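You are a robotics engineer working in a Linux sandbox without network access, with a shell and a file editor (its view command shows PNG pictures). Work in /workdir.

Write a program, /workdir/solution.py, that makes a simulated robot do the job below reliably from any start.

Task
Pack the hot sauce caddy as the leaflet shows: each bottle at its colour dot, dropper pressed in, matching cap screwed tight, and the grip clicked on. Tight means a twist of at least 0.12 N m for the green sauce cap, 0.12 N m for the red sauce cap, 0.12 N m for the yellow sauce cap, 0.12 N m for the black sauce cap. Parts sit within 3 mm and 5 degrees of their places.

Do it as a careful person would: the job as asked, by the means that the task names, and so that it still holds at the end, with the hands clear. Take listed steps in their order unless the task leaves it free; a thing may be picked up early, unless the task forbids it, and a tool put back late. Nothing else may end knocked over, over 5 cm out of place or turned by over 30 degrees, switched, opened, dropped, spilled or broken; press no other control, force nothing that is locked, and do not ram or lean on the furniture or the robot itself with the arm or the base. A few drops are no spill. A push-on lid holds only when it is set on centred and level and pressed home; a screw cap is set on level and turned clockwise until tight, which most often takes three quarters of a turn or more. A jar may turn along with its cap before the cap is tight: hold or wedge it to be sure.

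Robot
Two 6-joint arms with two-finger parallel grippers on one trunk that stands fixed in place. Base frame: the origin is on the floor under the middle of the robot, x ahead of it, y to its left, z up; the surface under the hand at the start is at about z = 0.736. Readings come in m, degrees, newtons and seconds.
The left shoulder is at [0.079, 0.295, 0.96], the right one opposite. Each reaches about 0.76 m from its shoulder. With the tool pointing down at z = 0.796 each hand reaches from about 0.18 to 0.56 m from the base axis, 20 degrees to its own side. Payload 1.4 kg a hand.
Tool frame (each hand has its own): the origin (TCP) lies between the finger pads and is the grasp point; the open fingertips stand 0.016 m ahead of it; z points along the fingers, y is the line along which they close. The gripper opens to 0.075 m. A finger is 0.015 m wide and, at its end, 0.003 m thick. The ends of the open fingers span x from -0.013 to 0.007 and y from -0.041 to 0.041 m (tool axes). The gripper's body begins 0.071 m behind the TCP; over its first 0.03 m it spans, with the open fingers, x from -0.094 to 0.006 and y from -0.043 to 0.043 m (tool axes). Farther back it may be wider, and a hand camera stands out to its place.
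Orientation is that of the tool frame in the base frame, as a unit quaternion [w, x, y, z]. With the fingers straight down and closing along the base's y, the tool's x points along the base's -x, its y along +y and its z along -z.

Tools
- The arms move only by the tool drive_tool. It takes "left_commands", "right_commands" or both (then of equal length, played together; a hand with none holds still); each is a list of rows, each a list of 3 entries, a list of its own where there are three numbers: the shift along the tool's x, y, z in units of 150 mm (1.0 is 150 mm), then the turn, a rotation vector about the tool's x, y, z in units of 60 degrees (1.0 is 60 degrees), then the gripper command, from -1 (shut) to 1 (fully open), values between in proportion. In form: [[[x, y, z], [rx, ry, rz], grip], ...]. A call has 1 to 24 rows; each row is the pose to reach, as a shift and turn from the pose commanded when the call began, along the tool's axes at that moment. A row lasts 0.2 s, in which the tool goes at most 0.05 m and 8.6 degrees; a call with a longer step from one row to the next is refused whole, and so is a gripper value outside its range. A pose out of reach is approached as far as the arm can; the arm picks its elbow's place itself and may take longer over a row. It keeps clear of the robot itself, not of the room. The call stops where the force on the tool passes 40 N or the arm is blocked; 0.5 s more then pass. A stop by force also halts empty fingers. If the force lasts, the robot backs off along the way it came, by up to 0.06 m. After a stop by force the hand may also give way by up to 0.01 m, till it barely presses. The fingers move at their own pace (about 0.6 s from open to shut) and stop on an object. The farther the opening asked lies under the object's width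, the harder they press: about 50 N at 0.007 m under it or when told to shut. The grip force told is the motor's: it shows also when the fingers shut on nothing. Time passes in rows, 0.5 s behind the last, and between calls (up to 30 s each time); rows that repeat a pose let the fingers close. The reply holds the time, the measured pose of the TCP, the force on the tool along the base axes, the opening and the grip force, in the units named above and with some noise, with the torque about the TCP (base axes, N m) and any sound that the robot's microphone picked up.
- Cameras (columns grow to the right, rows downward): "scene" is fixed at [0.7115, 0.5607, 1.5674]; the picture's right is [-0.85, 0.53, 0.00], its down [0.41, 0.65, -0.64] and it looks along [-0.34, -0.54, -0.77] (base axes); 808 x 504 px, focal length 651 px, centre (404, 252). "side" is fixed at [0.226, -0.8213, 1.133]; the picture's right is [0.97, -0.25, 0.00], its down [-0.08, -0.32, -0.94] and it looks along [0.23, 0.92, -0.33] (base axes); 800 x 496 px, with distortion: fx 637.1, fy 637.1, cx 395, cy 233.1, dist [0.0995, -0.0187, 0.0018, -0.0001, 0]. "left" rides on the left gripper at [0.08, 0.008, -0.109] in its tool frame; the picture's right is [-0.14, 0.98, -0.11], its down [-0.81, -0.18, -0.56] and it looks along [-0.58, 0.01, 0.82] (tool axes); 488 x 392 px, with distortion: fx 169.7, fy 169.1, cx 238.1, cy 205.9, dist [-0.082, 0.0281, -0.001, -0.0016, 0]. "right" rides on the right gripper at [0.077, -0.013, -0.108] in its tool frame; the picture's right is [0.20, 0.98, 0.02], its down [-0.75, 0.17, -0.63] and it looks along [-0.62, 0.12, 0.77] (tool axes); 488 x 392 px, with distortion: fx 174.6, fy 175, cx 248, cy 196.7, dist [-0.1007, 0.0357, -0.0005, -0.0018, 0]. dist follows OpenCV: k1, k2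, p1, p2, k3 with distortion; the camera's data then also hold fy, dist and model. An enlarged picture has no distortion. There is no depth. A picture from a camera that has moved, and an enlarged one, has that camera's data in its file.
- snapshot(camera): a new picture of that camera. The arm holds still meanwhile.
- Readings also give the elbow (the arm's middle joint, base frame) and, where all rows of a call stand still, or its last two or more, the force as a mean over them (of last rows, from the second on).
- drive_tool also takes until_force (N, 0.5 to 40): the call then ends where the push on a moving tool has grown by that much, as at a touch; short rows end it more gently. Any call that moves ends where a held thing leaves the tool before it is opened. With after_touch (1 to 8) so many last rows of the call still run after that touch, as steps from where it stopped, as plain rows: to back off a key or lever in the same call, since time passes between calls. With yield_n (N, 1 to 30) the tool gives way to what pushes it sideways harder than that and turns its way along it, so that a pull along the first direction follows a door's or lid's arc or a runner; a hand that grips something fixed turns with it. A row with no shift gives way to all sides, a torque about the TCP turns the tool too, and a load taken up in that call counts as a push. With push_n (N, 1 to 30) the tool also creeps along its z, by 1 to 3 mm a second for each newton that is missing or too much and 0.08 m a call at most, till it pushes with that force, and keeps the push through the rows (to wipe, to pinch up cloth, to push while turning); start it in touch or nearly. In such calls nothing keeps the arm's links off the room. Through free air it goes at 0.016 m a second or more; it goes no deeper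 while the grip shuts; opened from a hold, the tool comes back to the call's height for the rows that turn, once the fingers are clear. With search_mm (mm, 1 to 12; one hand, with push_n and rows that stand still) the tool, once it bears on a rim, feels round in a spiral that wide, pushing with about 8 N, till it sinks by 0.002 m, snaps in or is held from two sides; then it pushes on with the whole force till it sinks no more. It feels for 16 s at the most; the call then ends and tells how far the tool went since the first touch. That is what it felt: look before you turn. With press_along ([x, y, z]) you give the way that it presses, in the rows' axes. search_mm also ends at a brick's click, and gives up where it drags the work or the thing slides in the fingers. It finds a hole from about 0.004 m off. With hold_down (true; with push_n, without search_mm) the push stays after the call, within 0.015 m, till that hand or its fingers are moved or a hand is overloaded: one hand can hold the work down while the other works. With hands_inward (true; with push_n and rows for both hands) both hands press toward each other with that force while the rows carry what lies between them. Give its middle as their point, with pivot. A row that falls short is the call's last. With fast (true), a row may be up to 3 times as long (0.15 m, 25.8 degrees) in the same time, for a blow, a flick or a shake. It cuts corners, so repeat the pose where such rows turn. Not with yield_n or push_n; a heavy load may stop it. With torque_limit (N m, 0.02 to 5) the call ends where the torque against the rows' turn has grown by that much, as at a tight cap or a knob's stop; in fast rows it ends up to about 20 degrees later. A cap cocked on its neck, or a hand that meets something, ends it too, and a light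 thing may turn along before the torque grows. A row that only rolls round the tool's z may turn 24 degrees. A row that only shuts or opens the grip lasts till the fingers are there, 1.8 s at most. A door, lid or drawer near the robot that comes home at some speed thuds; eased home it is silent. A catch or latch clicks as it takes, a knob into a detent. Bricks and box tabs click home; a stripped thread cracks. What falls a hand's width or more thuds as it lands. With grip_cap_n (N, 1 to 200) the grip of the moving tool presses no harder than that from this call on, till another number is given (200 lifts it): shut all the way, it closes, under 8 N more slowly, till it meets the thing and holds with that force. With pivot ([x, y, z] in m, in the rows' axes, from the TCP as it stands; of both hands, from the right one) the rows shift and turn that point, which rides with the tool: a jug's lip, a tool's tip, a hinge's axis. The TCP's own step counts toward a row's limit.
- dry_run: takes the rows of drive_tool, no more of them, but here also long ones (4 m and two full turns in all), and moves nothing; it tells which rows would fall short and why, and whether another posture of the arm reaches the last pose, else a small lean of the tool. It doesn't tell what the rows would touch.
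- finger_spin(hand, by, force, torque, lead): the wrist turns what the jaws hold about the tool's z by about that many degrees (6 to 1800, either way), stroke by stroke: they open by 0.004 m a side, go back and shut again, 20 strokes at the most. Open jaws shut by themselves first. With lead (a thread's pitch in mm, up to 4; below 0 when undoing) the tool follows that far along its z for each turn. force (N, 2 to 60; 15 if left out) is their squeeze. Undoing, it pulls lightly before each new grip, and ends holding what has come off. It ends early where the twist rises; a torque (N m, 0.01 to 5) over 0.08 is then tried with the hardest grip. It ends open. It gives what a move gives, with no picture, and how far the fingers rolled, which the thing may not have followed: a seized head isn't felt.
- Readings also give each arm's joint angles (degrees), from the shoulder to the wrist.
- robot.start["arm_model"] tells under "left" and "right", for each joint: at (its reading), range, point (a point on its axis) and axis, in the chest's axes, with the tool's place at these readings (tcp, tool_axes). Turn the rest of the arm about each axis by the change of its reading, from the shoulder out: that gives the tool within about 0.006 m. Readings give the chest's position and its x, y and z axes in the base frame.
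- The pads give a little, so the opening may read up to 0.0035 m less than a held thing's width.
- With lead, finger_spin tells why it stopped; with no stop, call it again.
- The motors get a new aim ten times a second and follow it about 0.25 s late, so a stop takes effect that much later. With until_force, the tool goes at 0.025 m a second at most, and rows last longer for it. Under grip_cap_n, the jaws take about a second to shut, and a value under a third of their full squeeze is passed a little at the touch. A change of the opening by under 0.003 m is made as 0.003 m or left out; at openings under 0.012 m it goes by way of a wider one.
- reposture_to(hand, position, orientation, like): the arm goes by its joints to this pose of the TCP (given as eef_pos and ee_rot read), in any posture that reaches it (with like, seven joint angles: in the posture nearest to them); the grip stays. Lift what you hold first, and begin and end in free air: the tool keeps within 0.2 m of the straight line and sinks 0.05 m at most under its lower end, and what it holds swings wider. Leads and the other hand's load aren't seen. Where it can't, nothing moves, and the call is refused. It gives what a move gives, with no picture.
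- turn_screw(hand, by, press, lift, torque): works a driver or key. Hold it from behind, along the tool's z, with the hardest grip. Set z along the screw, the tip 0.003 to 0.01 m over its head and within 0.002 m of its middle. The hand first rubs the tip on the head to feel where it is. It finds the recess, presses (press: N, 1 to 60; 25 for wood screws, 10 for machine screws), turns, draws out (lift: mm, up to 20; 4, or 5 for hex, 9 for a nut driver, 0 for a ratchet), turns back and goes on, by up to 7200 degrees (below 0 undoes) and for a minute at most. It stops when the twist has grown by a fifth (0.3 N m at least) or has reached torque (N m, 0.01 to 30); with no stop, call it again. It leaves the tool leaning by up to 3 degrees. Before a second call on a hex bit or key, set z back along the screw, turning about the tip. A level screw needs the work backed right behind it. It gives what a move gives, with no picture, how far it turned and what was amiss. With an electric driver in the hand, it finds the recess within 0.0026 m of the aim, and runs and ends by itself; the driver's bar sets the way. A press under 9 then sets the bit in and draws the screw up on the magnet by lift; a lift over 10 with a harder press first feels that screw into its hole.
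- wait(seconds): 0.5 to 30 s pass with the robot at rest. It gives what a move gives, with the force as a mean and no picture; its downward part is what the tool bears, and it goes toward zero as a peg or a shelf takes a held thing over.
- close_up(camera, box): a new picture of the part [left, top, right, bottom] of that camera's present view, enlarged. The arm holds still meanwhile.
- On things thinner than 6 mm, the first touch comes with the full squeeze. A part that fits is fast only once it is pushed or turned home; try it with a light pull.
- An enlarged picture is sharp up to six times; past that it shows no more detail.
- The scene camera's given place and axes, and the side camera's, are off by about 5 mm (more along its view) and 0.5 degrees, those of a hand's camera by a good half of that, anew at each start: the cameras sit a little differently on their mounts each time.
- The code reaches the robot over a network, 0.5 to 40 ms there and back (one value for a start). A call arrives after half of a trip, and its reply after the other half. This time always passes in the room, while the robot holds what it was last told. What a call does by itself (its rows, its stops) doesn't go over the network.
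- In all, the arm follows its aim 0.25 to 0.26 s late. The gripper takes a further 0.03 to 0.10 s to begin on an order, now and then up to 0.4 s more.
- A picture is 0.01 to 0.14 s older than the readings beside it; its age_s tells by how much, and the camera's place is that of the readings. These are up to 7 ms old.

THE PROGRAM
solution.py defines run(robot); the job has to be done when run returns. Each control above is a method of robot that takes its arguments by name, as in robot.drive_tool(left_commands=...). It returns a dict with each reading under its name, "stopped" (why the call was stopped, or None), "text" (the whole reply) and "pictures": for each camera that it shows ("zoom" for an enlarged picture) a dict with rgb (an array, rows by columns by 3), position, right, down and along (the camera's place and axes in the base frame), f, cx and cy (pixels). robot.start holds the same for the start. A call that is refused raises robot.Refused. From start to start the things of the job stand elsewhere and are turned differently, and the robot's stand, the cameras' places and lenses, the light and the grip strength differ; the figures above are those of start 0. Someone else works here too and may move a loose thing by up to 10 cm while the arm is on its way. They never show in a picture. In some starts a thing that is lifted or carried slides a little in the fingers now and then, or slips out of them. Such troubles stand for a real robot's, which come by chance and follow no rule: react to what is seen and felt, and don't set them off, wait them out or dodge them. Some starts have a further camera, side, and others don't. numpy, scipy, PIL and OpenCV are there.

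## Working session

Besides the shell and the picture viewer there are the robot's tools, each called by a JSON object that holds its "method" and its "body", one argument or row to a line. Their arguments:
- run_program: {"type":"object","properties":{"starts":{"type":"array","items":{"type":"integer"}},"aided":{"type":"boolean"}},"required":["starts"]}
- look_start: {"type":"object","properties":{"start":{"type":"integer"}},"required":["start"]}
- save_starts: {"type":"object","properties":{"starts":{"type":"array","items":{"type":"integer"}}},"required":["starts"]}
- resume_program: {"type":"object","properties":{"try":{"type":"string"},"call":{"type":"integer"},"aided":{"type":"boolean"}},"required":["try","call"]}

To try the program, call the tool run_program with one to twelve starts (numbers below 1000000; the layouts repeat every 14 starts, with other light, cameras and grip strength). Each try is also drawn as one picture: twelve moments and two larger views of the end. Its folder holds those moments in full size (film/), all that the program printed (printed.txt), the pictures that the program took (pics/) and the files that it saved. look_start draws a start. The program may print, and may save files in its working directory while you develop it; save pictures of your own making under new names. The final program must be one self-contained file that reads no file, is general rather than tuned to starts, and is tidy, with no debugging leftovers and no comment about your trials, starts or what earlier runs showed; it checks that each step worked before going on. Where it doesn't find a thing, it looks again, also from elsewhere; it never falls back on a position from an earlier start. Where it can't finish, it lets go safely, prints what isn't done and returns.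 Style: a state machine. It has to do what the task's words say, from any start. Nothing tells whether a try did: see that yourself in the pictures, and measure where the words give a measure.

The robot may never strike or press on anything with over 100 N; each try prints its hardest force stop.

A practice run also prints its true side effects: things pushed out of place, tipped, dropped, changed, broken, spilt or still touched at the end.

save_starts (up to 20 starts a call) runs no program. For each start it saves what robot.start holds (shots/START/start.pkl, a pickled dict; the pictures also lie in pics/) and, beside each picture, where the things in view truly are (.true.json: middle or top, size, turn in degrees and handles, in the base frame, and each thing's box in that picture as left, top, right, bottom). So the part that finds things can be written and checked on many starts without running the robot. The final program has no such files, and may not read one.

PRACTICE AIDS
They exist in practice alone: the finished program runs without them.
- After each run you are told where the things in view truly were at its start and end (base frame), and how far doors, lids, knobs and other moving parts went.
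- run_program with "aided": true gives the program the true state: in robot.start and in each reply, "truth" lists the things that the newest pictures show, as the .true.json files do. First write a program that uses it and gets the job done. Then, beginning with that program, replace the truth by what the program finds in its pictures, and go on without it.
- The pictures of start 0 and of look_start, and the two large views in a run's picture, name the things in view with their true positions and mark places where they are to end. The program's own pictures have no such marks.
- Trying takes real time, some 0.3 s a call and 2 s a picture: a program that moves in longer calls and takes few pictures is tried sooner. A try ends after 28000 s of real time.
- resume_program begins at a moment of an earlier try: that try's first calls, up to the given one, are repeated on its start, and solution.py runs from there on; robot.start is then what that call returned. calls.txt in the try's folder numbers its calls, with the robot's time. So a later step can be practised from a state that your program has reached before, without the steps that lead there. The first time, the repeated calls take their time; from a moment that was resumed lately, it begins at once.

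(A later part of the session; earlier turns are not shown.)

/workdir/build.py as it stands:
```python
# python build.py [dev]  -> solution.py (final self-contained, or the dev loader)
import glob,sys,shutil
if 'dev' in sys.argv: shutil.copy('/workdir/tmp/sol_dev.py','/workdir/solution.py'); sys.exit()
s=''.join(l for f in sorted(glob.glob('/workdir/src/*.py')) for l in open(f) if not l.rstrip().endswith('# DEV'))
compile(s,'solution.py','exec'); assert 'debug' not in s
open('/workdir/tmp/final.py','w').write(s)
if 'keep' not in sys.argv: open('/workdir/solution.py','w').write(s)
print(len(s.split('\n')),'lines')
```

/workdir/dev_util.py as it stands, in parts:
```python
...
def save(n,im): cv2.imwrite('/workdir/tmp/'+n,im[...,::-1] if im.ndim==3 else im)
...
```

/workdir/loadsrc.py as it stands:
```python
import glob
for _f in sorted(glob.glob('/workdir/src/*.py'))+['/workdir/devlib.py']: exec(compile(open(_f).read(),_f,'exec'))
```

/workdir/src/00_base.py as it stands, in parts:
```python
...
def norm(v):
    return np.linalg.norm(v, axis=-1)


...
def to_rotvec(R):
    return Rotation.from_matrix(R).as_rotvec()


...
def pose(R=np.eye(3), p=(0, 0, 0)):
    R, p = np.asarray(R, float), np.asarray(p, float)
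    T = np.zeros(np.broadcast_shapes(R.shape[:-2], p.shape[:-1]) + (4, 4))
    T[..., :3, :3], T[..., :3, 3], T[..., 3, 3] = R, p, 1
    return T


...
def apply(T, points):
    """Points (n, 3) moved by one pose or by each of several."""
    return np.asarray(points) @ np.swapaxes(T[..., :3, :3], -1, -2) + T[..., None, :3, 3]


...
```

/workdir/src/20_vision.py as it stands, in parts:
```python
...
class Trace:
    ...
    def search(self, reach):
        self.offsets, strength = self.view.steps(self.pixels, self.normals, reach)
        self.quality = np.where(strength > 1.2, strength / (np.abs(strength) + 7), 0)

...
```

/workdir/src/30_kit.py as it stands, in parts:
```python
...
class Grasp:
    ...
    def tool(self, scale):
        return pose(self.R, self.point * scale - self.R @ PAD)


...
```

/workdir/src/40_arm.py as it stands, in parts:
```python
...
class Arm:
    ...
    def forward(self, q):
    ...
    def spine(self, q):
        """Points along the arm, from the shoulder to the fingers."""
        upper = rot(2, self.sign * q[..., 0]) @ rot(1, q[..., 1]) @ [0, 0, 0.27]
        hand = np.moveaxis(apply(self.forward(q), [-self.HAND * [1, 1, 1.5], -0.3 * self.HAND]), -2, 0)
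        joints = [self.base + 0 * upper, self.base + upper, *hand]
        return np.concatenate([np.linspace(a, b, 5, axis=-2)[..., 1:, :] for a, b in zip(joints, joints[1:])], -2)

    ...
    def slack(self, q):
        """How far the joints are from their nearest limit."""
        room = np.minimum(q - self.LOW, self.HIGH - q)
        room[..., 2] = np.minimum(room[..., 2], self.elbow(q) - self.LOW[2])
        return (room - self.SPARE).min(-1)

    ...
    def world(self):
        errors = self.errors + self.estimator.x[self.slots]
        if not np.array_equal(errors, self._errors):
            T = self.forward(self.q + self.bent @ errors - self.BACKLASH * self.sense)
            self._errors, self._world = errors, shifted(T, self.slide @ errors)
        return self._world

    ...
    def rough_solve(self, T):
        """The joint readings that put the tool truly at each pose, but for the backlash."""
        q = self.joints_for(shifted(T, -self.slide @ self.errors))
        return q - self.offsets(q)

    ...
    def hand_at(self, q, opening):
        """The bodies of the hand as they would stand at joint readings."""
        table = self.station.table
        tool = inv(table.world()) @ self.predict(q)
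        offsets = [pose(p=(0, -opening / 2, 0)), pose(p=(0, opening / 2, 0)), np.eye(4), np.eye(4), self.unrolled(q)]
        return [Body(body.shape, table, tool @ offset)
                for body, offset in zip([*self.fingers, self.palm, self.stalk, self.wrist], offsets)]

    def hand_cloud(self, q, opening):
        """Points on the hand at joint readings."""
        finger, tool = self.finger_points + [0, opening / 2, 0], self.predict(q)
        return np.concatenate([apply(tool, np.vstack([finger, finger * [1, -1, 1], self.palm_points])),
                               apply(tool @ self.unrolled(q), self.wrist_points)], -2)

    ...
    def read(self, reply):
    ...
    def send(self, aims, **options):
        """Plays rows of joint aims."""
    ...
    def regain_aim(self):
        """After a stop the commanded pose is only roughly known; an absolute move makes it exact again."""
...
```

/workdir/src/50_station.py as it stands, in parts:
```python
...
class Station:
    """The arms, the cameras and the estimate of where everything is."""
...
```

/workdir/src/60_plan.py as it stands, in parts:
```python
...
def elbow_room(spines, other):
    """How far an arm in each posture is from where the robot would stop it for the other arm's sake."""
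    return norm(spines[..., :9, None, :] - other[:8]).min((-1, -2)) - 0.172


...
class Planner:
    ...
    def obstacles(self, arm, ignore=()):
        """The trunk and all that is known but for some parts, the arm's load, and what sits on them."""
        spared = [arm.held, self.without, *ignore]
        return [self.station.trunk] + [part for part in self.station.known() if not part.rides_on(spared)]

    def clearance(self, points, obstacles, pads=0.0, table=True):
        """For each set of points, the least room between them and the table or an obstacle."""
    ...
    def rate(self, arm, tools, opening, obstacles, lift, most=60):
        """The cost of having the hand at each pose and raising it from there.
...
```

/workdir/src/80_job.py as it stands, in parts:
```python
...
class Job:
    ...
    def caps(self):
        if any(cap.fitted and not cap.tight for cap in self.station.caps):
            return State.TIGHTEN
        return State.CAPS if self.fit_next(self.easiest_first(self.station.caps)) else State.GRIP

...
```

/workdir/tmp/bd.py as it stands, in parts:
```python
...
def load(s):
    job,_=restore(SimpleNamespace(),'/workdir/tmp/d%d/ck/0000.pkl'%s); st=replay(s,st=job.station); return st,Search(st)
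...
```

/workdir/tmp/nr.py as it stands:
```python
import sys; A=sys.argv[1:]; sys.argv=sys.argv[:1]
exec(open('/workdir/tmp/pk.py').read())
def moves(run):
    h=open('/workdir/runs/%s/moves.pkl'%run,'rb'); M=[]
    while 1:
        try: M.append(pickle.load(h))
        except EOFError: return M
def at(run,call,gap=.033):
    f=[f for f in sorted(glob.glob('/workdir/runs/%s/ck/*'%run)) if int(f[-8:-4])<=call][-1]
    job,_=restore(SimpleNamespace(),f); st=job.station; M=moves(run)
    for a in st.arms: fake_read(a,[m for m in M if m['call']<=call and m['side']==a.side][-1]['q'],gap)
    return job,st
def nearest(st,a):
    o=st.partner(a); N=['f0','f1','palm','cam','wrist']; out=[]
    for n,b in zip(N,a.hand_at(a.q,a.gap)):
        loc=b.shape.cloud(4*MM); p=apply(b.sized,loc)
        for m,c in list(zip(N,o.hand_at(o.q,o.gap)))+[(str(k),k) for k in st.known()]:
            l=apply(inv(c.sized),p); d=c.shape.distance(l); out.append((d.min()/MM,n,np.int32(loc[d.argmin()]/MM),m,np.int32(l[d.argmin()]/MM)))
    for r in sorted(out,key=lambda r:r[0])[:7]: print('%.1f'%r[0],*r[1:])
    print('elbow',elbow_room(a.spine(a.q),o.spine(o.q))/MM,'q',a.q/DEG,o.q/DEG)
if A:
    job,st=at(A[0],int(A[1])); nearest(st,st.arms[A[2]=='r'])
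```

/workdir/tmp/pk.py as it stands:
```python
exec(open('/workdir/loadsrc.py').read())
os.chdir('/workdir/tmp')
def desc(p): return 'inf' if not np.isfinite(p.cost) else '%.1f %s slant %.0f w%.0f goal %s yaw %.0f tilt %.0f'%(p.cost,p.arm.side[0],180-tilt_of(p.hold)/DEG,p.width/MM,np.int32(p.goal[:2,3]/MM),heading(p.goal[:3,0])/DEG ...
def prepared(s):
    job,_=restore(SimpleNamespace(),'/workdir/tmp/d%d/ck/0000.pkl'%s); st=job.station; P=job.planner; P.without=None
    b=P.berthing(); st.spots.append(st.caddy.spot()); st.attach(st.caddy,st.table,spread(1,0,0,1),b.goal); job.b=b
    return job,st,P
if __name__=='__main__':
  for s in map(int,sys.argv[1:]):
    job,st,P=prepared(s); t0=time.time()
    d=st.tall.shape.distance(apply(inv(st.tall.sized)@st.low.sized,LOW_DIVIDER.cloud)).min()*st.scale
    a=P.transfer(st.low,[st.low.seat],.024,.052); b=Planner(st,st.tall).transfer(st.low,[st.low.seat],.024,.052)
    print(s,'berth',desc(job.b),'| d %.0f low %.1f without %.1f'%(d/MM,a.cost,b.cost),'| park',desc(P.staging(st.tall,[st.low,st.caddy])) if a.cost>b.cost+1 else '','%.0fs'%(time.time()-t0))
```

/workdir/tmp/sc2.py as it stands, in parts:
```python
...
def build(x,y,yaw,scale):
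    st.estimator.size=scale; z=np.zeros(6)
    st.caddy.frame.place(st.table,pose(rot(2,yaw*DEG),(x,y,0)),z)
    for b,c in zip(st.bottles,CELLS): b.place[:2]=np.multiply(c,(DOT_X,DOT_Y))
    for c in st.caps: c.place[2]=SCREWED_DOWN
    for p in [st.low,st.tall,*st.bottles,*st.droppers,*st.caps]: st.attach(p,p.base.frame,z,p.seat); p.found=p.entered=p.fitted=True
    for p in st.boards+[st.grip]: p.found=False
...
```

```bash
cd /workdir && cat > tmp/t2.py <<'E'
import sys; sys.argv=sys.argv[:1]
exec(open('/workdir/tmp/nr.py').read())
for run,call in(('038_start7',1830),('038_start8',1498)):
    job,st=at(run,call); a=st.arms[1]
    for m in [m for m in moves(run) if call-22<=m['call']<=call and m['side']=='right']:
        R=a.forward(m['q'])[:3,:3]; F,t=m['force'],m['torque']
        print(m['call'],m['who'],m['q']/DEG,'miss',(m['aim']-m['lead']-m['push']-m['q'])/DEG,'F',R.T@F,'r',np.int32(R.T@np.cross(F,t)/(F@F)/MM))
job,st=at('038_start9',990); l,r=st.arms
print(np.int32(l.spine(l.q)/MM).tolist()); print(np.int32(r.spine(r.q)/MM).tolist()); print(l.mount.world()[:3,3]/MM,r.mount.world()[:3,3]/MM)
print(np.int32(norm(r.spine(r.q)[:,None]-l.spine(l.q))/MM)[5:])
E
python tmp/t2.py; grep "stroke " runs/038_start8/log.txt | awk '{n=substr($1,2)+0} n>=1452&&n<=1600' | cut -c1-220; grep -E "screwing|out of reach, " runs/038_start9/log.txt | sed 's/approached as far as the arm can//' | cut -c1-170 | tail -8
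```

```text
1808 screw [ 54.7  39.7  65.1  76.5 118.8  94.2] miss [ 0.2  0.2  0.0  0.1 -0.3  0.0] F [-1.2 -0.7 -4.1] r [  7 -24   1]
1810 screw [ 50.9  20.8  94.7  36.7 101.0  18.2] miss [ 0.0  0.7  0.1 -0.5 -0.0 -0.1] F [-0.7  1.1 -1.1] r [  6  -7 -11]
1815 settle [ 51.0  21.4  95.1  35.5 101.1  18.0] miss [-0.1  0.2 -0.2  0.6 -0.1  0.2] F [-0.2 -0.5 -1.5] r [11  3 -2]
1816 settle [ 51.1  21.4  95.1  36.0 101.1  18.5] miss [-0.0  0.0  0.0 -0.1 -0.0 -0.1] F [0.7 0.5 0.3] r [ -4  11 -10]
1818 screw [ 54.8  40.2  64.5  77.2 118.9  94.2] miss [ 0.0 -0.5  0.6 -0.3  0.6  0.5] F [-4.4 -3.1 -6.3] r [  8 -17   2]
1819 screw [ 54.8  40.1  64.4  77.2 119.2  94.2] miss [ 0.1  0.1  0.1 -0.0 -0.3  0.0] F [-0.7 -2.4 -0.8] r [ 9 -9 20]
1821 screw [ 51.2  21.0  94.8  40.9 101.0  18.8] miss [-0.2  0.5  0.1 -4.8 -0.0 -0.7] F [ 0.2  1.1 -4.3] r [-30 -32  -9]
1825 settle [ 51.2  21.1  94.9  40.9 101.1  18.4] miss [-0.3  0.4  0.2 -4.9  0.0 -0.3] F [ 2.6  1.3 -7.0] r [-14 -26 -10]
1826 settle [ 51.2  21.1  94.9  40.8 101.2  18.4] miss [-0.3  0.4  0.2 -4.8 -0.0 -0.3] F [ 1.4 -0.4 -8.7] r [-17 -21  -1]
1827 settle [ 51.2  21.2  94.8  40.6 101.0  18.2] miss [-0.2  0.4  0.3 -4.7  0.0 -0.1] F [ 0.1  0.4 -8.5] r [-21 -28  -1]
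1828 settle [ 51.1  21.2  94.9  40.5 101.0  18.1] miss [-0.2  0.4  0.2 -4.6  0.0  0.1] F [  1.7   1.3 -11.1] r [-21 -25  -6]
1829 settle [ 51.1  21.2  94.9  40.5 101.0  18.7] miss [-0.2  0.4  0.2 -4.5 -0.0 -0.5] F [  1.8   1.6 -10.4] r [-21 -22  -7]
1830 settle [ 51.1  21.2  94.9  40.5 101.1  18.4] miss [-0.2  0.4  0.2 -4.5 -0.0 -0.3] F [ 2.7  1.3 -9.0] r [-15 -22  -8]
1477 settle [ 48.3  16.0  99.1  39.1 103.8  23.0] miss [-0.2  0.0  0.4 -0.5 -0.4 -0.1] F [-1.1 -0.5 -1.4] r [ 24 -12 -14]
1478 settle [ 48.3  16.2  99.2  39.1 103.9  22.9] miss [ 0.1  0.1 -0.1 -0.0  0.2  0.0] F [ 1.3 -1.7 -1.3] r [ 1 -4  7]
1479 glide [ 48.0  17.5 102.0  34.8 103.5  23.0] miss [-0.2 -0.3  0.7 -0.5  0.0 -0.3] F [-0.4  0.2 -1.3] r [ 10 -48 -11]
1480 settle [ 48.0  17.5 102.0  35.0 104.0  23.0] miss [-0.0  0.0  0.0  0.1  0.2  0.0] F [ 0.9 -0.3 -0.7] r [-20  14 -32]
1481 settle [ 48.0  17.5 102.0  35.1 104.0  23.0] miss [ 0.0  0.0 -0.0 -0.0  0.2 -0.0] F [ 1.8 -1.6 -0.3] r [ -2   1 -19]
1482 settle [ 48.0  17.6 102.0  35.1 104.4  22.9] miss [-0.1 -0.1  0.0 -0.0 -0.2 -0.2] F [ 2.1  0.2 -1.0] r [ 4 -4  8]
1483 screw [ 50.8  36.6  71.9  79.0 118.0 105.4] miss [ 0.2  0.3 -0.2  0.2 -0.1  0.3] F [-0.7 -4.1  1.2] r [ 6 -3 -8]
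1487 screw [ 48.0  16.5 103.0  37.4 103.6  23.3] miss [-0.2  0.6 -0.3 -3.1 -0.1 -0.6] F [-0.7  1.5 -2.8] r [ -4 -23 -11]
1492 settle [ 47.9  16.6 102.9  37.4 103.4  22.7] miss [-0.2  0.4 -0.0 -3.2  0.2 -0.1] F [ 4.7 -1.3 -5.3] r [-13 -18  -7]
1493 settle [ 47.8  16.6 102.9  37.4 103.4  22.7] miss [-0.2  0.4 -0.0 -3.2  0.3 -0.1] F [ 5.4 -0.5 -4.7] r [ -7 -12  -6]
1494 settle [ 47.8  16.7 102.7  37.5 103.5  22.6] miss [-0.2  0.2  0.2 -3.3  0.2  0.0] F [ 4.9 -1.9 -5.5] r [-11 -17  -4]
1495 settle [ 47.8  16.7 102.8  37.5 103.5  22.6] miss [-0.2  0.2  0.1 -3.2  0.2 -0.0] F [ 2.6  0.1 -6.3] r [-12 -21  -5]
1497 settle [ 47.8  16.7 102.8  37.5 103.5  22.7] miss [-0.2  0.2  0.1 -3.2  0.2 -0.0] F [ 2.8  0.4 -7.0] r [ -9 -14  -4]
1498 settle [ 47.8  16.8 102.8  37.4 103.5  22.7] miss [-0.2  0.2  0.1 -3.1  0.2  0.0] F [ 1.8  1.2 -7.4] r [-13 -17  -6]
[[114, 292, 998], [169, 285, 1037], [224, 278, 1075], [279, 270, 1114], [314, 286, 1050], [349, 302, 987], [383, 318, 924], [418, 334, 860], [405, 285, 859], [392, 236, 858], [379, 188, 857], [366, 139, 855]]
[[90, -257, 1003], [120, -215, 1046], [150, -173, 1089], [180, -131, 1132], [221, -81, 1151], [262, -31, 1169], [302, 18, 1188], [343, 68, 1206], [344, 73, 1156], [345, 78, 1106], [346, 83, 1056], [347, 88, 1006]]
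[381.7 189.6 967.2] [ 448.0   29.0 1032.4]
[[395 355 325 307 343 390 444 503 466 431 399 372]
 [382 334 293 264 301 351 408 469 436 405 380 359]
 [382 325 274 231 270 321 379 443 414 390 371 358]
 [354 299 250 212 240 284 340 401 370 343 322 308]
 [332 280 235 203 217 253 303 362 327 298 274 258]
 [317 269 230 207 205 229 272 326 288 254 227 208]
 [309 267 236 222 205 214 246 294 252 213 181 159]]
[1452] screwing red cap right cost 5.8 slant 28 stroke 75
[1527] screwing red cap right cost 6.2 slant 14 stroke 90
[1572] stroke [-0.5  0.3 -0.9] t[-0.4  0.5] force 20 twist 0.01 idle 0.02 gap 27.2 [1.3 2.5 4.5]  true [352.0 -12.0 889.0] yaw 21.0 tilt 0  true [352.0 -12.0 816.0] yaw 39.0 tilt 0
[1584] stroke [-0.5  0.3 -1.6] t[-0.4  0.5] force 20 twist 0.04 idle 0.02 gap 27.2 [1.4 2.3 4.7]  true [352.0 -12.0 889.0] yaw -68.0 tilt 0  true [352.0 -12.0 816.0] yaw 39.0 tilt 0
[1594] stroke [-0.5  0.3 -2.3] t[-0.4  0.5] force 20 twist 0.04 idle 0.02 gap 27.2 [1.5 2.2 4.5]  true [352.0 -12.0 888.0] yaw -158.0 tilt 0  true [352.0 -12.0 816.0] yaw 39.0 tilt 0
[1237] TEXT right hand out of reach, : row 1 (row 1: the arm would meet the other arm; short by 0.013 m and 1.0 degrees)
[1276] screwing yellow cap right cost 5.7 slant 14 stroke 75
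[1303] TEXT right hand out of reach, : row 2 (row 2: the arm would meet the other arm; short by 0.005 m and 1.0 degrees)
[1348] screwing yellow cap right cost 6.0 slant 14 stroke 70
[1376] TEXT right hand out of reach, : row 2 (row 2: the arm would meet the other arm; short by 0.007 m and 0.0 degrees)
[1415] screwing yellow cap right cost 6.5 slant 14 stroke 65
[1508] screwing yellow cap right cost 6.0 slant 14 stroke 70
[1541] TEXT right hand out of reach, : row 1 (row 1: the arm would meet the other arm; short by 0.004 m and 0.0 degrees)
```

```bash
cd /workdir && cat solution.py; cat > solution.py <<'E'
exec(open('/workdir/loadsrc.py').read())
def rows(a,qs): return [[(T[:3,3]/.15).tolist(),(to_rotvec(T[:3,:3])/(60*DEG)).tolist(),0.] for T in inv(a.forward(a.aim))@a.forward(np.array(qs)*DEG)]
def run(robot):
    st=Station(robot); l,r=st.arms
    for a in st.arms: a.regain_aim(); a.send(np.linspace(a.q,np.array([0,0,95,70,90,0])*DEG,20))
    L=[7.5,55.1,102.9,57.7,12.5,53.3]
    for R in([54.4,50.2,37.3,87,78.8,-90.3],[58,45,55,75,78.8,-90.3],[66,45,55,75,78.8,-90.3]):
        for k in (dict(left_commands=rows(l,[L])),dict(right_commands=rows(r,[R])),dict(left_commands=rows(l,[L,L]),right_commands=rows(r,[r.aim/DEG,R]))):
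            t0=time.time(); print(list(k),robot.dry_run(**k)['text'][:400],'%.2f'%(time.time()-t0))
    print(robot.start['arm_model'])
E
```

```text
exec(open('/workdir/loadsrc.py').read())
def run(robot): dev_run(robot)
```

{"method": "run_program", "body": {
  "starts": [0],
  "aided": true
}}

```text
start 0: the program ran to its end; ended at 11 s after 13 calls; force stops 0; side effects: none; picture: runs/039_start0/film.png
truly, at the start (base frame, m): sauce caddy middle [0.558, 0.03, 0.762], turned -17.0 degrees; low divider middle [0.569, -0.2, 0.767], turned 104.0 degrees; tall divider middle [0.617, -0.18, 0.829], turned 103.0 degrees; green sauce bottle middle [0.445, 0.283, 0.811], turned 23.0 degrees; red sauce bottle middle [0.43, 0.204, 0.811], turned 142.0 degrees; yellow sauce bottle middle [0.557, 0.163, 0.811], turned -61.0 degrees; black sauce bottle middle [0.575, 0.261, 0.811], turned 97.0 degrees; caddy grip middle [0.489, -0.159, 0.756], turned -138.0 degrees; dropper insert middle [0.422, -0.325, 0.744], turned -19.0 degrees; green sauce cap middle [0.352, 0.278, 0.76], turned -94.0 degrees; dropper insert middle [0.383, -0.286, 0.744], turned -66.0 degrees; red sauce cap middle [0.381, 0.375, 0.75], turned -63.0 degrees; dropper insert middle [0.552, -0.295, 0.753], turned -171.0 degrees; yellow sauce cap middle [0.368, 0.182, 0.76], turned -41.0 degrees; dropper insert middle [0.599, -0.323, 0.744], turned 120.0 degrees; black sauce cap middle [0.338, 0.138, 0.76], turned -128.0 degrees
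truly, at the end (base frame, m): sauce caddy middle [0.558, 0.03, 0.762], turned -17.0 degrees; low divider middle [0.569, -0.2, 0.767], turned 104.0 degrees; tall divider middle [0.617, -0.18, 0.829], turned 103.0 degrees; green sauce bottle middle [0.445, 0.283, 0.811], turned 23.0 degrees; red sauce bottle middle [0.43, 0.204, 0.811], turned 142.0 degrees; yellow sauce bottle middle [0.557, 0.163, 0.811], turned -61.0 degrees; black sauce bottle middle [0.575, 0.261, 0.811], turned 97.0 degrees; caddy grip middle [0.489, -0.159, 0.756], turned -138.0 degrees; dropper insert middle [0.422, -0.325, 0.744], turned -19.0 degrees; green sauce cap middle [0.352, 0.278, 0.76], turned -94.0 degrees; dropper insert middle [0.383, -0.286, 0.744], turned -66.0 degrees; red sauce cap middle [0.381, 0.375, 0.75], turned -63.0 degrees; dropper insert middle [0.552, -0.295, 0.753], turned -171.0 degrees; yellow sauce cap middle [0.368, 0.182, 0.76], turned -41.0 degrees; dropper insert middle [0.599, -0.323, 0.744], turned 120.0 degrees; black sauce cap middle [0.338, 0.138, 0.76], turned -128.0 degrees
['left_commands'] every row is in reach 0.20
['right_commands'] every row is in reach 0.06
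['left_commands', 'right_commands'] every row is in reach 0.09
['left_commands'] every row is in reach 0.07
['right_commands'] every row is in reach 0.07
['left_commands', 'right_commands'] right hand would fall short: row 2 (row 2: the arm would meet the other arm; short by 0.01 m and 4.0 degrees; another posture of the arm reaches the last pose) 0.11
['left_commands'] every row is in reach 0.07
['right_commands'] every row is in reach 0.07
['left_commands', 'right_commands'] right hand would fall short: row 2 (row 2: the arm would meet the other arm; short by 0.011 m and 4.0 degrees; another posture of the arm reaches the last pose) 0.12
{'left': {'at': [14.75, 11.46, 0.0, 95.43, 73.11, 89.96, 14.43], 'range': [[-148.0, 173.0], [-88.0, 118.0], [0.0, 0.0], [2.0, 175.0], [-88.0, 88.0], [2.0, 178.0], [-118.0, 118.0]], 'point': [[0.06, 0.3, -0.0409], [0.0793, 0.2949, 0.0], [0.0793, 0.2949, 0.0], [0.1301, 0.2815, 0.2587], [0.3736, 0.2174, 0.2449], [0.4118, 0.2074, 0.1709], [0.3736, 0.2174, 0.1356]], 'axis': [[0.0, 0.0, -1.0], [0.2546, 0.967, 0.0], [0.0, 0.0, 0.0], [0.2546, 0.967, 0.0], [0.2546, 0.967, 0.0], [0.967, -0.2546, 0.0], [0.0002, 0.0007, 1.0]], 'slides': [False, False, False, False, False, False, False], 'tcp': [0.3296, 0.2175, 0.0047], 'tool_axes': [[-1.0, 0.0057, 0.0002], [0.0057, 1.0, -0.0007], [-0.0002, -0.0007, -1.0]]}, 'right': {'at': [34.59, 21.4, 0.0, 82.49, 76.15, 89.29, 33.78], 'range': [[-148.0, 173.0], [-88.0, 118.0], [0.0, 0.0], [2.0, 175.0], [-88.0, 88.0], [2.0, 178.0], [-118.0, 118.0]], 'point': [[0.06, -0.3, -0.0409], [0.0765, -0.2886, 0.0], [0.0765, -0.2886, 0.0], [0.1558, -0.2339, 0.2458], [0.3634, -0.0907, 0.2452], [0.3959, -0.0684, 0.1712], [0.3631, -0.0904, 0.1359]], 'axis': [[0.0, 0.0, 1.0], [-0.5677, 0.8232, 0.0], [0.0, 0.0, 0.0], [-0.5677, 0.8232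, 0.0], [-0.5677, 0.8232, 0.0], [-0.8232, -0.5677, 0.0008], [-0.0076, 0.0097, -0.9999]], 'slides': [False, False, False, False, False, False, False], 'tcp': [0.3181, -0.0898, 0.0052], 'tool_axes': [[-0.9999, -0.0142, 0.0075], [-0.0141, 0.9999, 0.0098], [-0.0076, 0.0097, -0.9999]]}}
```

```bash
cd /workdir && cat > tmp/gen.py <<'E'
import sys; sys.argv=sys.argv[:1]+['x']
exec(open('/workdir/tmp/sc2.py').read())
rng=np.random.default_rng(1); l,r=st.arms; out=[]
while len(out)<4200:
    build(rng.uniform(.35,.45),rng.uniform(-.08,.12),rng.uniform(-20,20),rng.uniform(.93,1.07)); cap=st.caps[rng.integers(2,4)]; b=cap.base
    g=SHOULDER_GRASPS[rng.integers(6)]; tools=b.pose@pose(rot(2,rng.uniform(0,6.3,40)))@g.tool(b.scale)
    c=P.rate(l,tools,.045,P.obstacles(l,[b]),.04)
    if not np.isfinite(c).any(): continue
    ql=l.rough_solve(tools[rng.choice(np.flatnonzero(np.isfinite(c)))]); hand=l.hand_at(ql,.029)
    T=np.concatenate([cap.pose@pose(rot(2,rng.uniform(0,6.3,14)),np.outer(rng.uniform(0,.04,14),UP))@g.tool(b.scale) for g in CAP_GRASPS]); q=r.rough_solve(T); q=q[r.slack(q)>0]
    if not len(q): continue
    hh=P.clearance(r.hand_cloud(q,.034),hand); e=elbow_room(r.spine(q),l.spine(ql))
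    k=np.flatnonzero((hh>.002)&(rng.random(len(q))<np.where(e<.08,.4,.08)))[:10]
    out+=[np.r_[ql,q[i],hh[i]] for i in k]
np.save('/workdir/tmp/pairs.npy',out)
E
time python tmp/gen.py; cat > solution.py <<'E'
exec(open('/workdir/loadsrc.py').read())
def rows(a,qs): return [[(T[:3,3]/.15).tolist(),(to_rotvec(T[:3,:3])/(60*DEG)).tolist(),-.15] for T in inv(a.forward(a.aim))@a.forward(np.array(qs))]
def run(robot):
    st=Station(robot); l,r=st.arms; k=int(os.getcwd()[-1])%2
    for a in st.arms: a.regain_aim(); a.opening=.032; a.send(np.linspace(a.q,np.array([0,0,95,70,90,0])*DEG,20))
    if k: l,r=r,l
    f=open('res.txt','w')
    for i,p in list(enumerate(np.load('/workdir/tmp/pairs.npy')))[k::2]:
        L,R=p[:6],p[6:12]; R0=R*[0,1,1,1,1,1]
        try: t=robot.dry_run(**{l.side+'_commands':rows(l,[*np.linspace(l.aim,L,5)[1:],L,L]),r.side+'_commands':rows(r,[*np.linspace(r.aim,R0,4)[1:],*np.linspace(R0,R,4)[1:]])})['text']
        except robot.Refused as e: t='REF '+str(e)
        print(i,repr(t),file=f,flush=True)
E
```

```text
real	0m12.481s
user	0m12.415s
sys	0m0.056s
```

{"method": "run_program", "body": {
  "starts": [0,1],
  "aided": true
}}

```text
start 0: the program ran to its end; ended at 79 s after 2107 calls; force stops 0; side effects: none; picture: runs/040_start0/film.png
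truly, at the start (base frame, m): sauce caddy middle [0.558, 0.03, 0.762], turned -17.0 degrees; low divider middle [0.569, -0.2, 0.767], turned 104.0 degrees; tall divider middle [0.617, -0.18, 0.829], turned 103.0 degrees; green sauce bottle middle [0.445, 0.283, 0.811], turned 23.0 degrees; red sauce bottle middle [0.43, 0.204, 0.811], turned 142.0 degrees; yellow sauce bottle middle [0.557, 0.163, 0.811], turned -61.0 degrees; black sauce bottle middle [0.575, 0.261, 0.811], turned 97.0 degrees; caddy grip middle [0.489, -0.159, 0.756], turned -138.0 degrees; dropper insert middle [0.422, -0.325, 0.744], turned -19.0 degrees; green sauce cap middle [0.352, 0.278, 0.76], turned -94.0 degrees; dropper insert middle [0.383, -0.286, 0.744], turned -66.0 degrees; red sauce cap middle [0.381, 0.375, 0.75], turned -63.0 degrees; dropper insert middle [0.552, -0.295, 0.753], turned -171.0 degrees; yellow sauce cap middle [0.368, 0.182, 0.76], turned -41.0 degrees; dropper insert middle [0.599, -0.323, 0.744], turned 120.0 degrees; black sauce cap middle [0.338, 0.138, 0.76], turned -128.0 degrees
truly, at the end (base frame, m): sauce caddy middle [0.558, 0.03, 0.762], turned -17.0 degrees; low divider middle [0.569, -0.2, 0.767], turned 104.0 degrees; tall divider middle [0.617, -0.18, 0.829], turned 103.0 degrees; green sauce bottle middle [0.445, 0.283, 0.811], turned 23.0 degrees; red sauce bottle middle [0.43, 0.204, 0.811], turned 142.0 degrees; yellow sauce bottle middle [0.557, 0.163, 0.811], turned -61.0 degrees; black sauce bottle middle [0.575, 0.261, 0.811], turned 97.0 degrees; caddy grip middle [0.489, -0.159, 0.756], turned -138.0 degrees; dropper insert middle [0.422, -0.325, 0.744], turned -19.0 degrees; green sauce cap middle [0.352, 0.278, 0.76], turned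 -94.0 degrees; dropper insert middle [0.383, -0.286, 0.744], turned -66.0 degrees; red sauce cap middle [0.381, 0.375, 0.75], turned -63.0 degrees; dropper insert middle [0.552, -0.295, 0.753], turned -171.0 degrees; yellow sauce cap middle [0.368, 0.182, 0.76], turned -41.0 degrees; dropper insert middle [0.599, -0.323, 0.744], turned 120.0 degrees; black sauce cap middle [0.338, 0.138, 0.76], turned -128.0 degrees

start 1: the program ran to its end; ended at 29 s after 2107 calls; force stops 0; side effects: none; picture: runs/040_start1/film.png
truly, at the start (base frame, m): sauce caddy middle [0.594, -0.051, 0.766], turned -94.0 degrees; low divider middle [0.541, -0.249, 0.772], turned 77.0 degrees; tall divider middle [0.582, -0.276, 0.833], turned 76.0 degrees; green sauce bottle middle [0.49, 0.128, 0.815], turned 137.0 degrees; red sauce bottle middle [0.619, 0.187, 0.815], turned 132.0 degrees; yellow sauce bottle middle [0.468, 0.243, 0.815], turned -8.0 degrees; black sauce bottle middle [0.568, 0.28, 0.815], turned -179.0 degrees; caddy grip middle [0.475, -0.194, 0.761], turned 161.0 degrees; dropper insert middle [0.474, -0.31, 0.758], turned -35.0 degrees; green sauce cap middle [0.374, 0.137, 0.765], turned -177.0 degrees; dropper insert middle [0.608, -0.377, 0.75], turned -142.0 degrees; red sauce cap middle [0.37, 0.292, 0.765], turned -127.0 degrees; dropper insert middle [0.509, -0.399, 0.749], turned -166.0 degrees; yellow sauce cap middle [0.413, 0.105, 0.765], turned -81.0 degrees; dropper insert middle [0.38, -0.297, 0.758], turned 72.0 degrees; black sauce cap middle [0.433, 0.195, 0.765], turned 97.0 degrees
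truly, at the end (base frame, m): sauce caddy middle [0.594, -0.051, 0.766], turned -94.0 degrees; low divider middle [0.541, -0.249, 0.772], turned 77.0 degrees; tall divider middle [0.582, -0.276, 0.833], turned 76.0 degrees; green sauce bottle middle [0.49, 0.128, 0.815], turned 137.0 degrees; red sauce bottle middle [0.619, 0.187, 0.815], turned 132.0 degrees; yellow sauce bottle middle [0.468, 0.243, 0.815], turned -8.0 degrees; black sauce bottle middle [0.568, 0.28, 0.815], turned -179.0 degrees; caddy grip middle [0.475, -0.194, 0.761], turned 161.0 degrees; dropper insert middle [0.474, -0.31, 0.758], turned -35.0 degrees; green sauce cap middle [0.374, 0.137, 0.765], turned -177.0 degrees; dropper insert middle [0.608, -0.377, 0.75], turned -142.0 degrees; red sauce cap middle [0.37, 0.292, 0.765], turned -127.0 degrees; dropper insert middle [0.509, -0.399, 0.749], turned -166.0 degrees; yellow sauce cap middle [0.413, 0.105, 0.765], turned -81.0 degrees; dropper insert middle [0.38, -0.297, 0.758], turned 72.0 degrees; black sauce cap middle [0.433, 0.195, 0.765], turned 97.0 degrees
```

```bash
cd /workdir && python build.py dev; cat runs/040_start*/res.txt | cut -d' ' -f2- | sed 's/short by [^;)]*//g; s/; another[^)]*//g' | sort | uniq -c | sort -rn | head -12 | cut -c1-200; cat > tmp/fitp.py <<'E'
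import sys,re; sys.argv=sys.argv[:1]+['x']
exec(open('/workdir/tmp/sc2.py').read())
l,r=st.arms; D=np.load('pairs.npy'); y=np.full(len(D),-1)
for f in glob.glob('/workdir/runs/040_*/res.txt'):
    for ln in open(f):
        i=int(ln.split()[0]); y[i]=0 if 'every row' in ln else 1 if 'meet the other' in ln and re.search('short: rows? [56]',ln) else -1
D=D[y>=0]; y=y[y>=0]>0; print(len(y),y.mean())
a,b=r.spine(D[:,6:12]),l.spine(D[:,:6]); e=elbow_room(a[:,:,:],b[:,None,:8].transpose(2,0,1,3).transpose(1,2,0,3)[0,0]) if 0 else norm(a[:,:9,None]-b[:,None,:8]).min((1,2))
if __name__=='__main__':
  for lo in np.arange(.1,.32,.015):
    print('%.3f'%lo,*['%4d/%4d'%(y[m].sum(),m.sum()) for h0,h1 in((0,.006),(.006,.012),(.012,.025),(.025,1)) for m in[(e>=lo)&(e<lo+.015)&(D[:,12]>=h0)&(D[:,12]<h1)]])
E
python tmp/fitp.py
```

```text
   3872 'every row is in reach'
    179 'left hand would fall short: row 6 (row 6: the arm would meet the other arm; )'
    155 'right hand would fall short: row 6 (row 6: the arm would meet the other arm; )'
4206 0.07941036614360437
0.100    0/   0    0/   0    1/   1    0/   0
0.115    1/   2    4/   6    6/   8    1/   1
0.130    9/  12    7/  14   17/  25   13/  13
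0.145    7/  16    7/  16   28/  48   28/  33
0.160    8/  28   12/  36   31/  72   32/  58
0.175    8/  52    6/  37   32/ 130   31/ 100
0.190    4/  60    6/  67   14/ 189   17/ 145
0.205    0/ 117    0/ 130    2/ 234    1/ 182
0.220    0/ 144    0/ 174    0/ 286    1/ 243
0.235    0/ 143    0/ 161    0/ 298    0/ 272
0.250    0/  28    0/  45    0/  88    0/  82
0.265    0/   5    0/  23    0/  44    0/  41
0.280    0/  17    0/   6    0/  30    0/  36
0.295    0/   6    0/  11    0/  15    0/  31
0.310    0/   5    0/   6    0/  17    0/  24
```

```bash
cd /workdir && cat > tmp/fitq.py <<'E'
__name__='x'; exec(open('/workdir/tmp/fitp.py').read())
def frames(arm,q):
    R=rot(2,arm.sign*q[:,0]); p=arm.base+R@[.02,0,0]; F=[]
    for j,link in((1,[0,0,.264]),(2,[-.06,0,.245]),(3,[0,0,.074])):
        R=R@rot(1,q[:,j]); F.append(pose(R,p)); p=p+R@link
    R=R@rot(0,arm.sign*(q[:,4]-np.pi/2)); F.append(pose(R,p)); F.append(pose(R@rot(2,arm.sign*q[:,5]),p)); return F
FA,FB=frames(r,D[:,6:12]),frames(l,D[:,:6])
def pts(F): return dict(S=F[0][:,:3,3],E=F[1][:,:3,3],W4=F[2][:,:3,3],W5=F[3][:,:3,3],J5=apply(F[2],[[-.04,0,.074]])[:,0],W6=apply(F[3],[[0,0,.035]])[:,0],T=apply(F[4],[Arm.HAND])[:,0])
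A_,B_=pts(FA),pts(FB); segs=[('S','E'),('E','W4'),('E','W5'),('E','J5'),('E','W6'),('W4','W5'),('W4','J5'),('J5','W6'),('W5','T'),('W4','T'),('W6','T'),('J5','T')]; out=[]
if 1:
  for s in segs:
    for t in segs:
        d=norm(np.linspace(A_[s[0]],A_[s[1]],14,axis=1)[:,:,None]-np.linspace(B_[t[0]],B_[t[1]],14,axis=1)[:,None]).min((1,2)); th=np.sort(d[~y])[2]
        out.append(((y&(d<th)).sum(),s,t,round(th,3),round(np.sort(d[y])[-3],3)))
  for o in sorted(out)[::-1][:10]: print(o)
  print(y.sum())
E
python tmp/fitq.py
```

```text
4206 0.07941036614360437
(np.int64(29), ('W4', 'W5'), ('S', 'E'), np.float64(0.149), np.float64(0.194))
(np.int64(25), ('W4', 'T'), ('S', 'E'), np.float64(0.155), np.float64(0.203))
(np.int64(24), ('E', 'W5'), ('S', 'E'), np.float64(0.149), np.float64(0.194))
(np.int64(23), ('E', 'W6'), ('E', 'W4'), np.float64(0.141), np.float64(0.176))
(np.int64(22), ('W6', 'T'), ('E', 'W5'), np.float64(0.144), np.float64(0.17))
(np.int64(22), ('W6', 'T'), ('E', 'W4'), np.float64(0.141), np.float64(0.17))
(np.int64(22), ('E', 'W6'), ('E', 'W5'), np.float64(0.144), np.float64(0.182))
(np.int64(21), ('W5', 'T'), ('S', 'E'), np.float64(0.147), np.float64(0.194))
(np.int64(21), ('W4', 'J5'), ('S', 'E'), np.float64(0.115), np.float64(0.165))
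(np.int64(21), ('J5', 'W6'), ('S', 'E'), np.float64(0.115), np.float64(0.165))
334
```

```bash
cd /workdir && wc src/*.py && ls runs | tail -30 && df -h . | tail -1
```

```text
   104    342   2591 src/00_base.py
   115    682   5711 src/10_shape.py
   402   2365  19465 src/20_vision.py
   302   1918  14160 src/30_kit.py
   305   2054  16538 src/40_arm.py
   199   1141  10071 src/50_station.py
   162   1252  10571 src/55_search.py
   283   2123  17536 src/60_plan.py
   312   1734  15830 src/70_skills.py
   271   1256  12642 src/80_job.py
  2455  14867 125115 total
032_start5
032_start7
032_start9
033_start10
034_start3
035_start0
035_start1
035_start10
035_start11
035_start13
035_start3
035_start4
035_start5
035_start6
035_start9
036_start9
037_start9
038_start0
038_start10
038_start12
038_start2
038_start3
038_start5
038_start6
038_start7
038_start8
038_start9
039_start0
040_start0
040_start1
/dev/vda        252G  5.0G   77G   7% /
```

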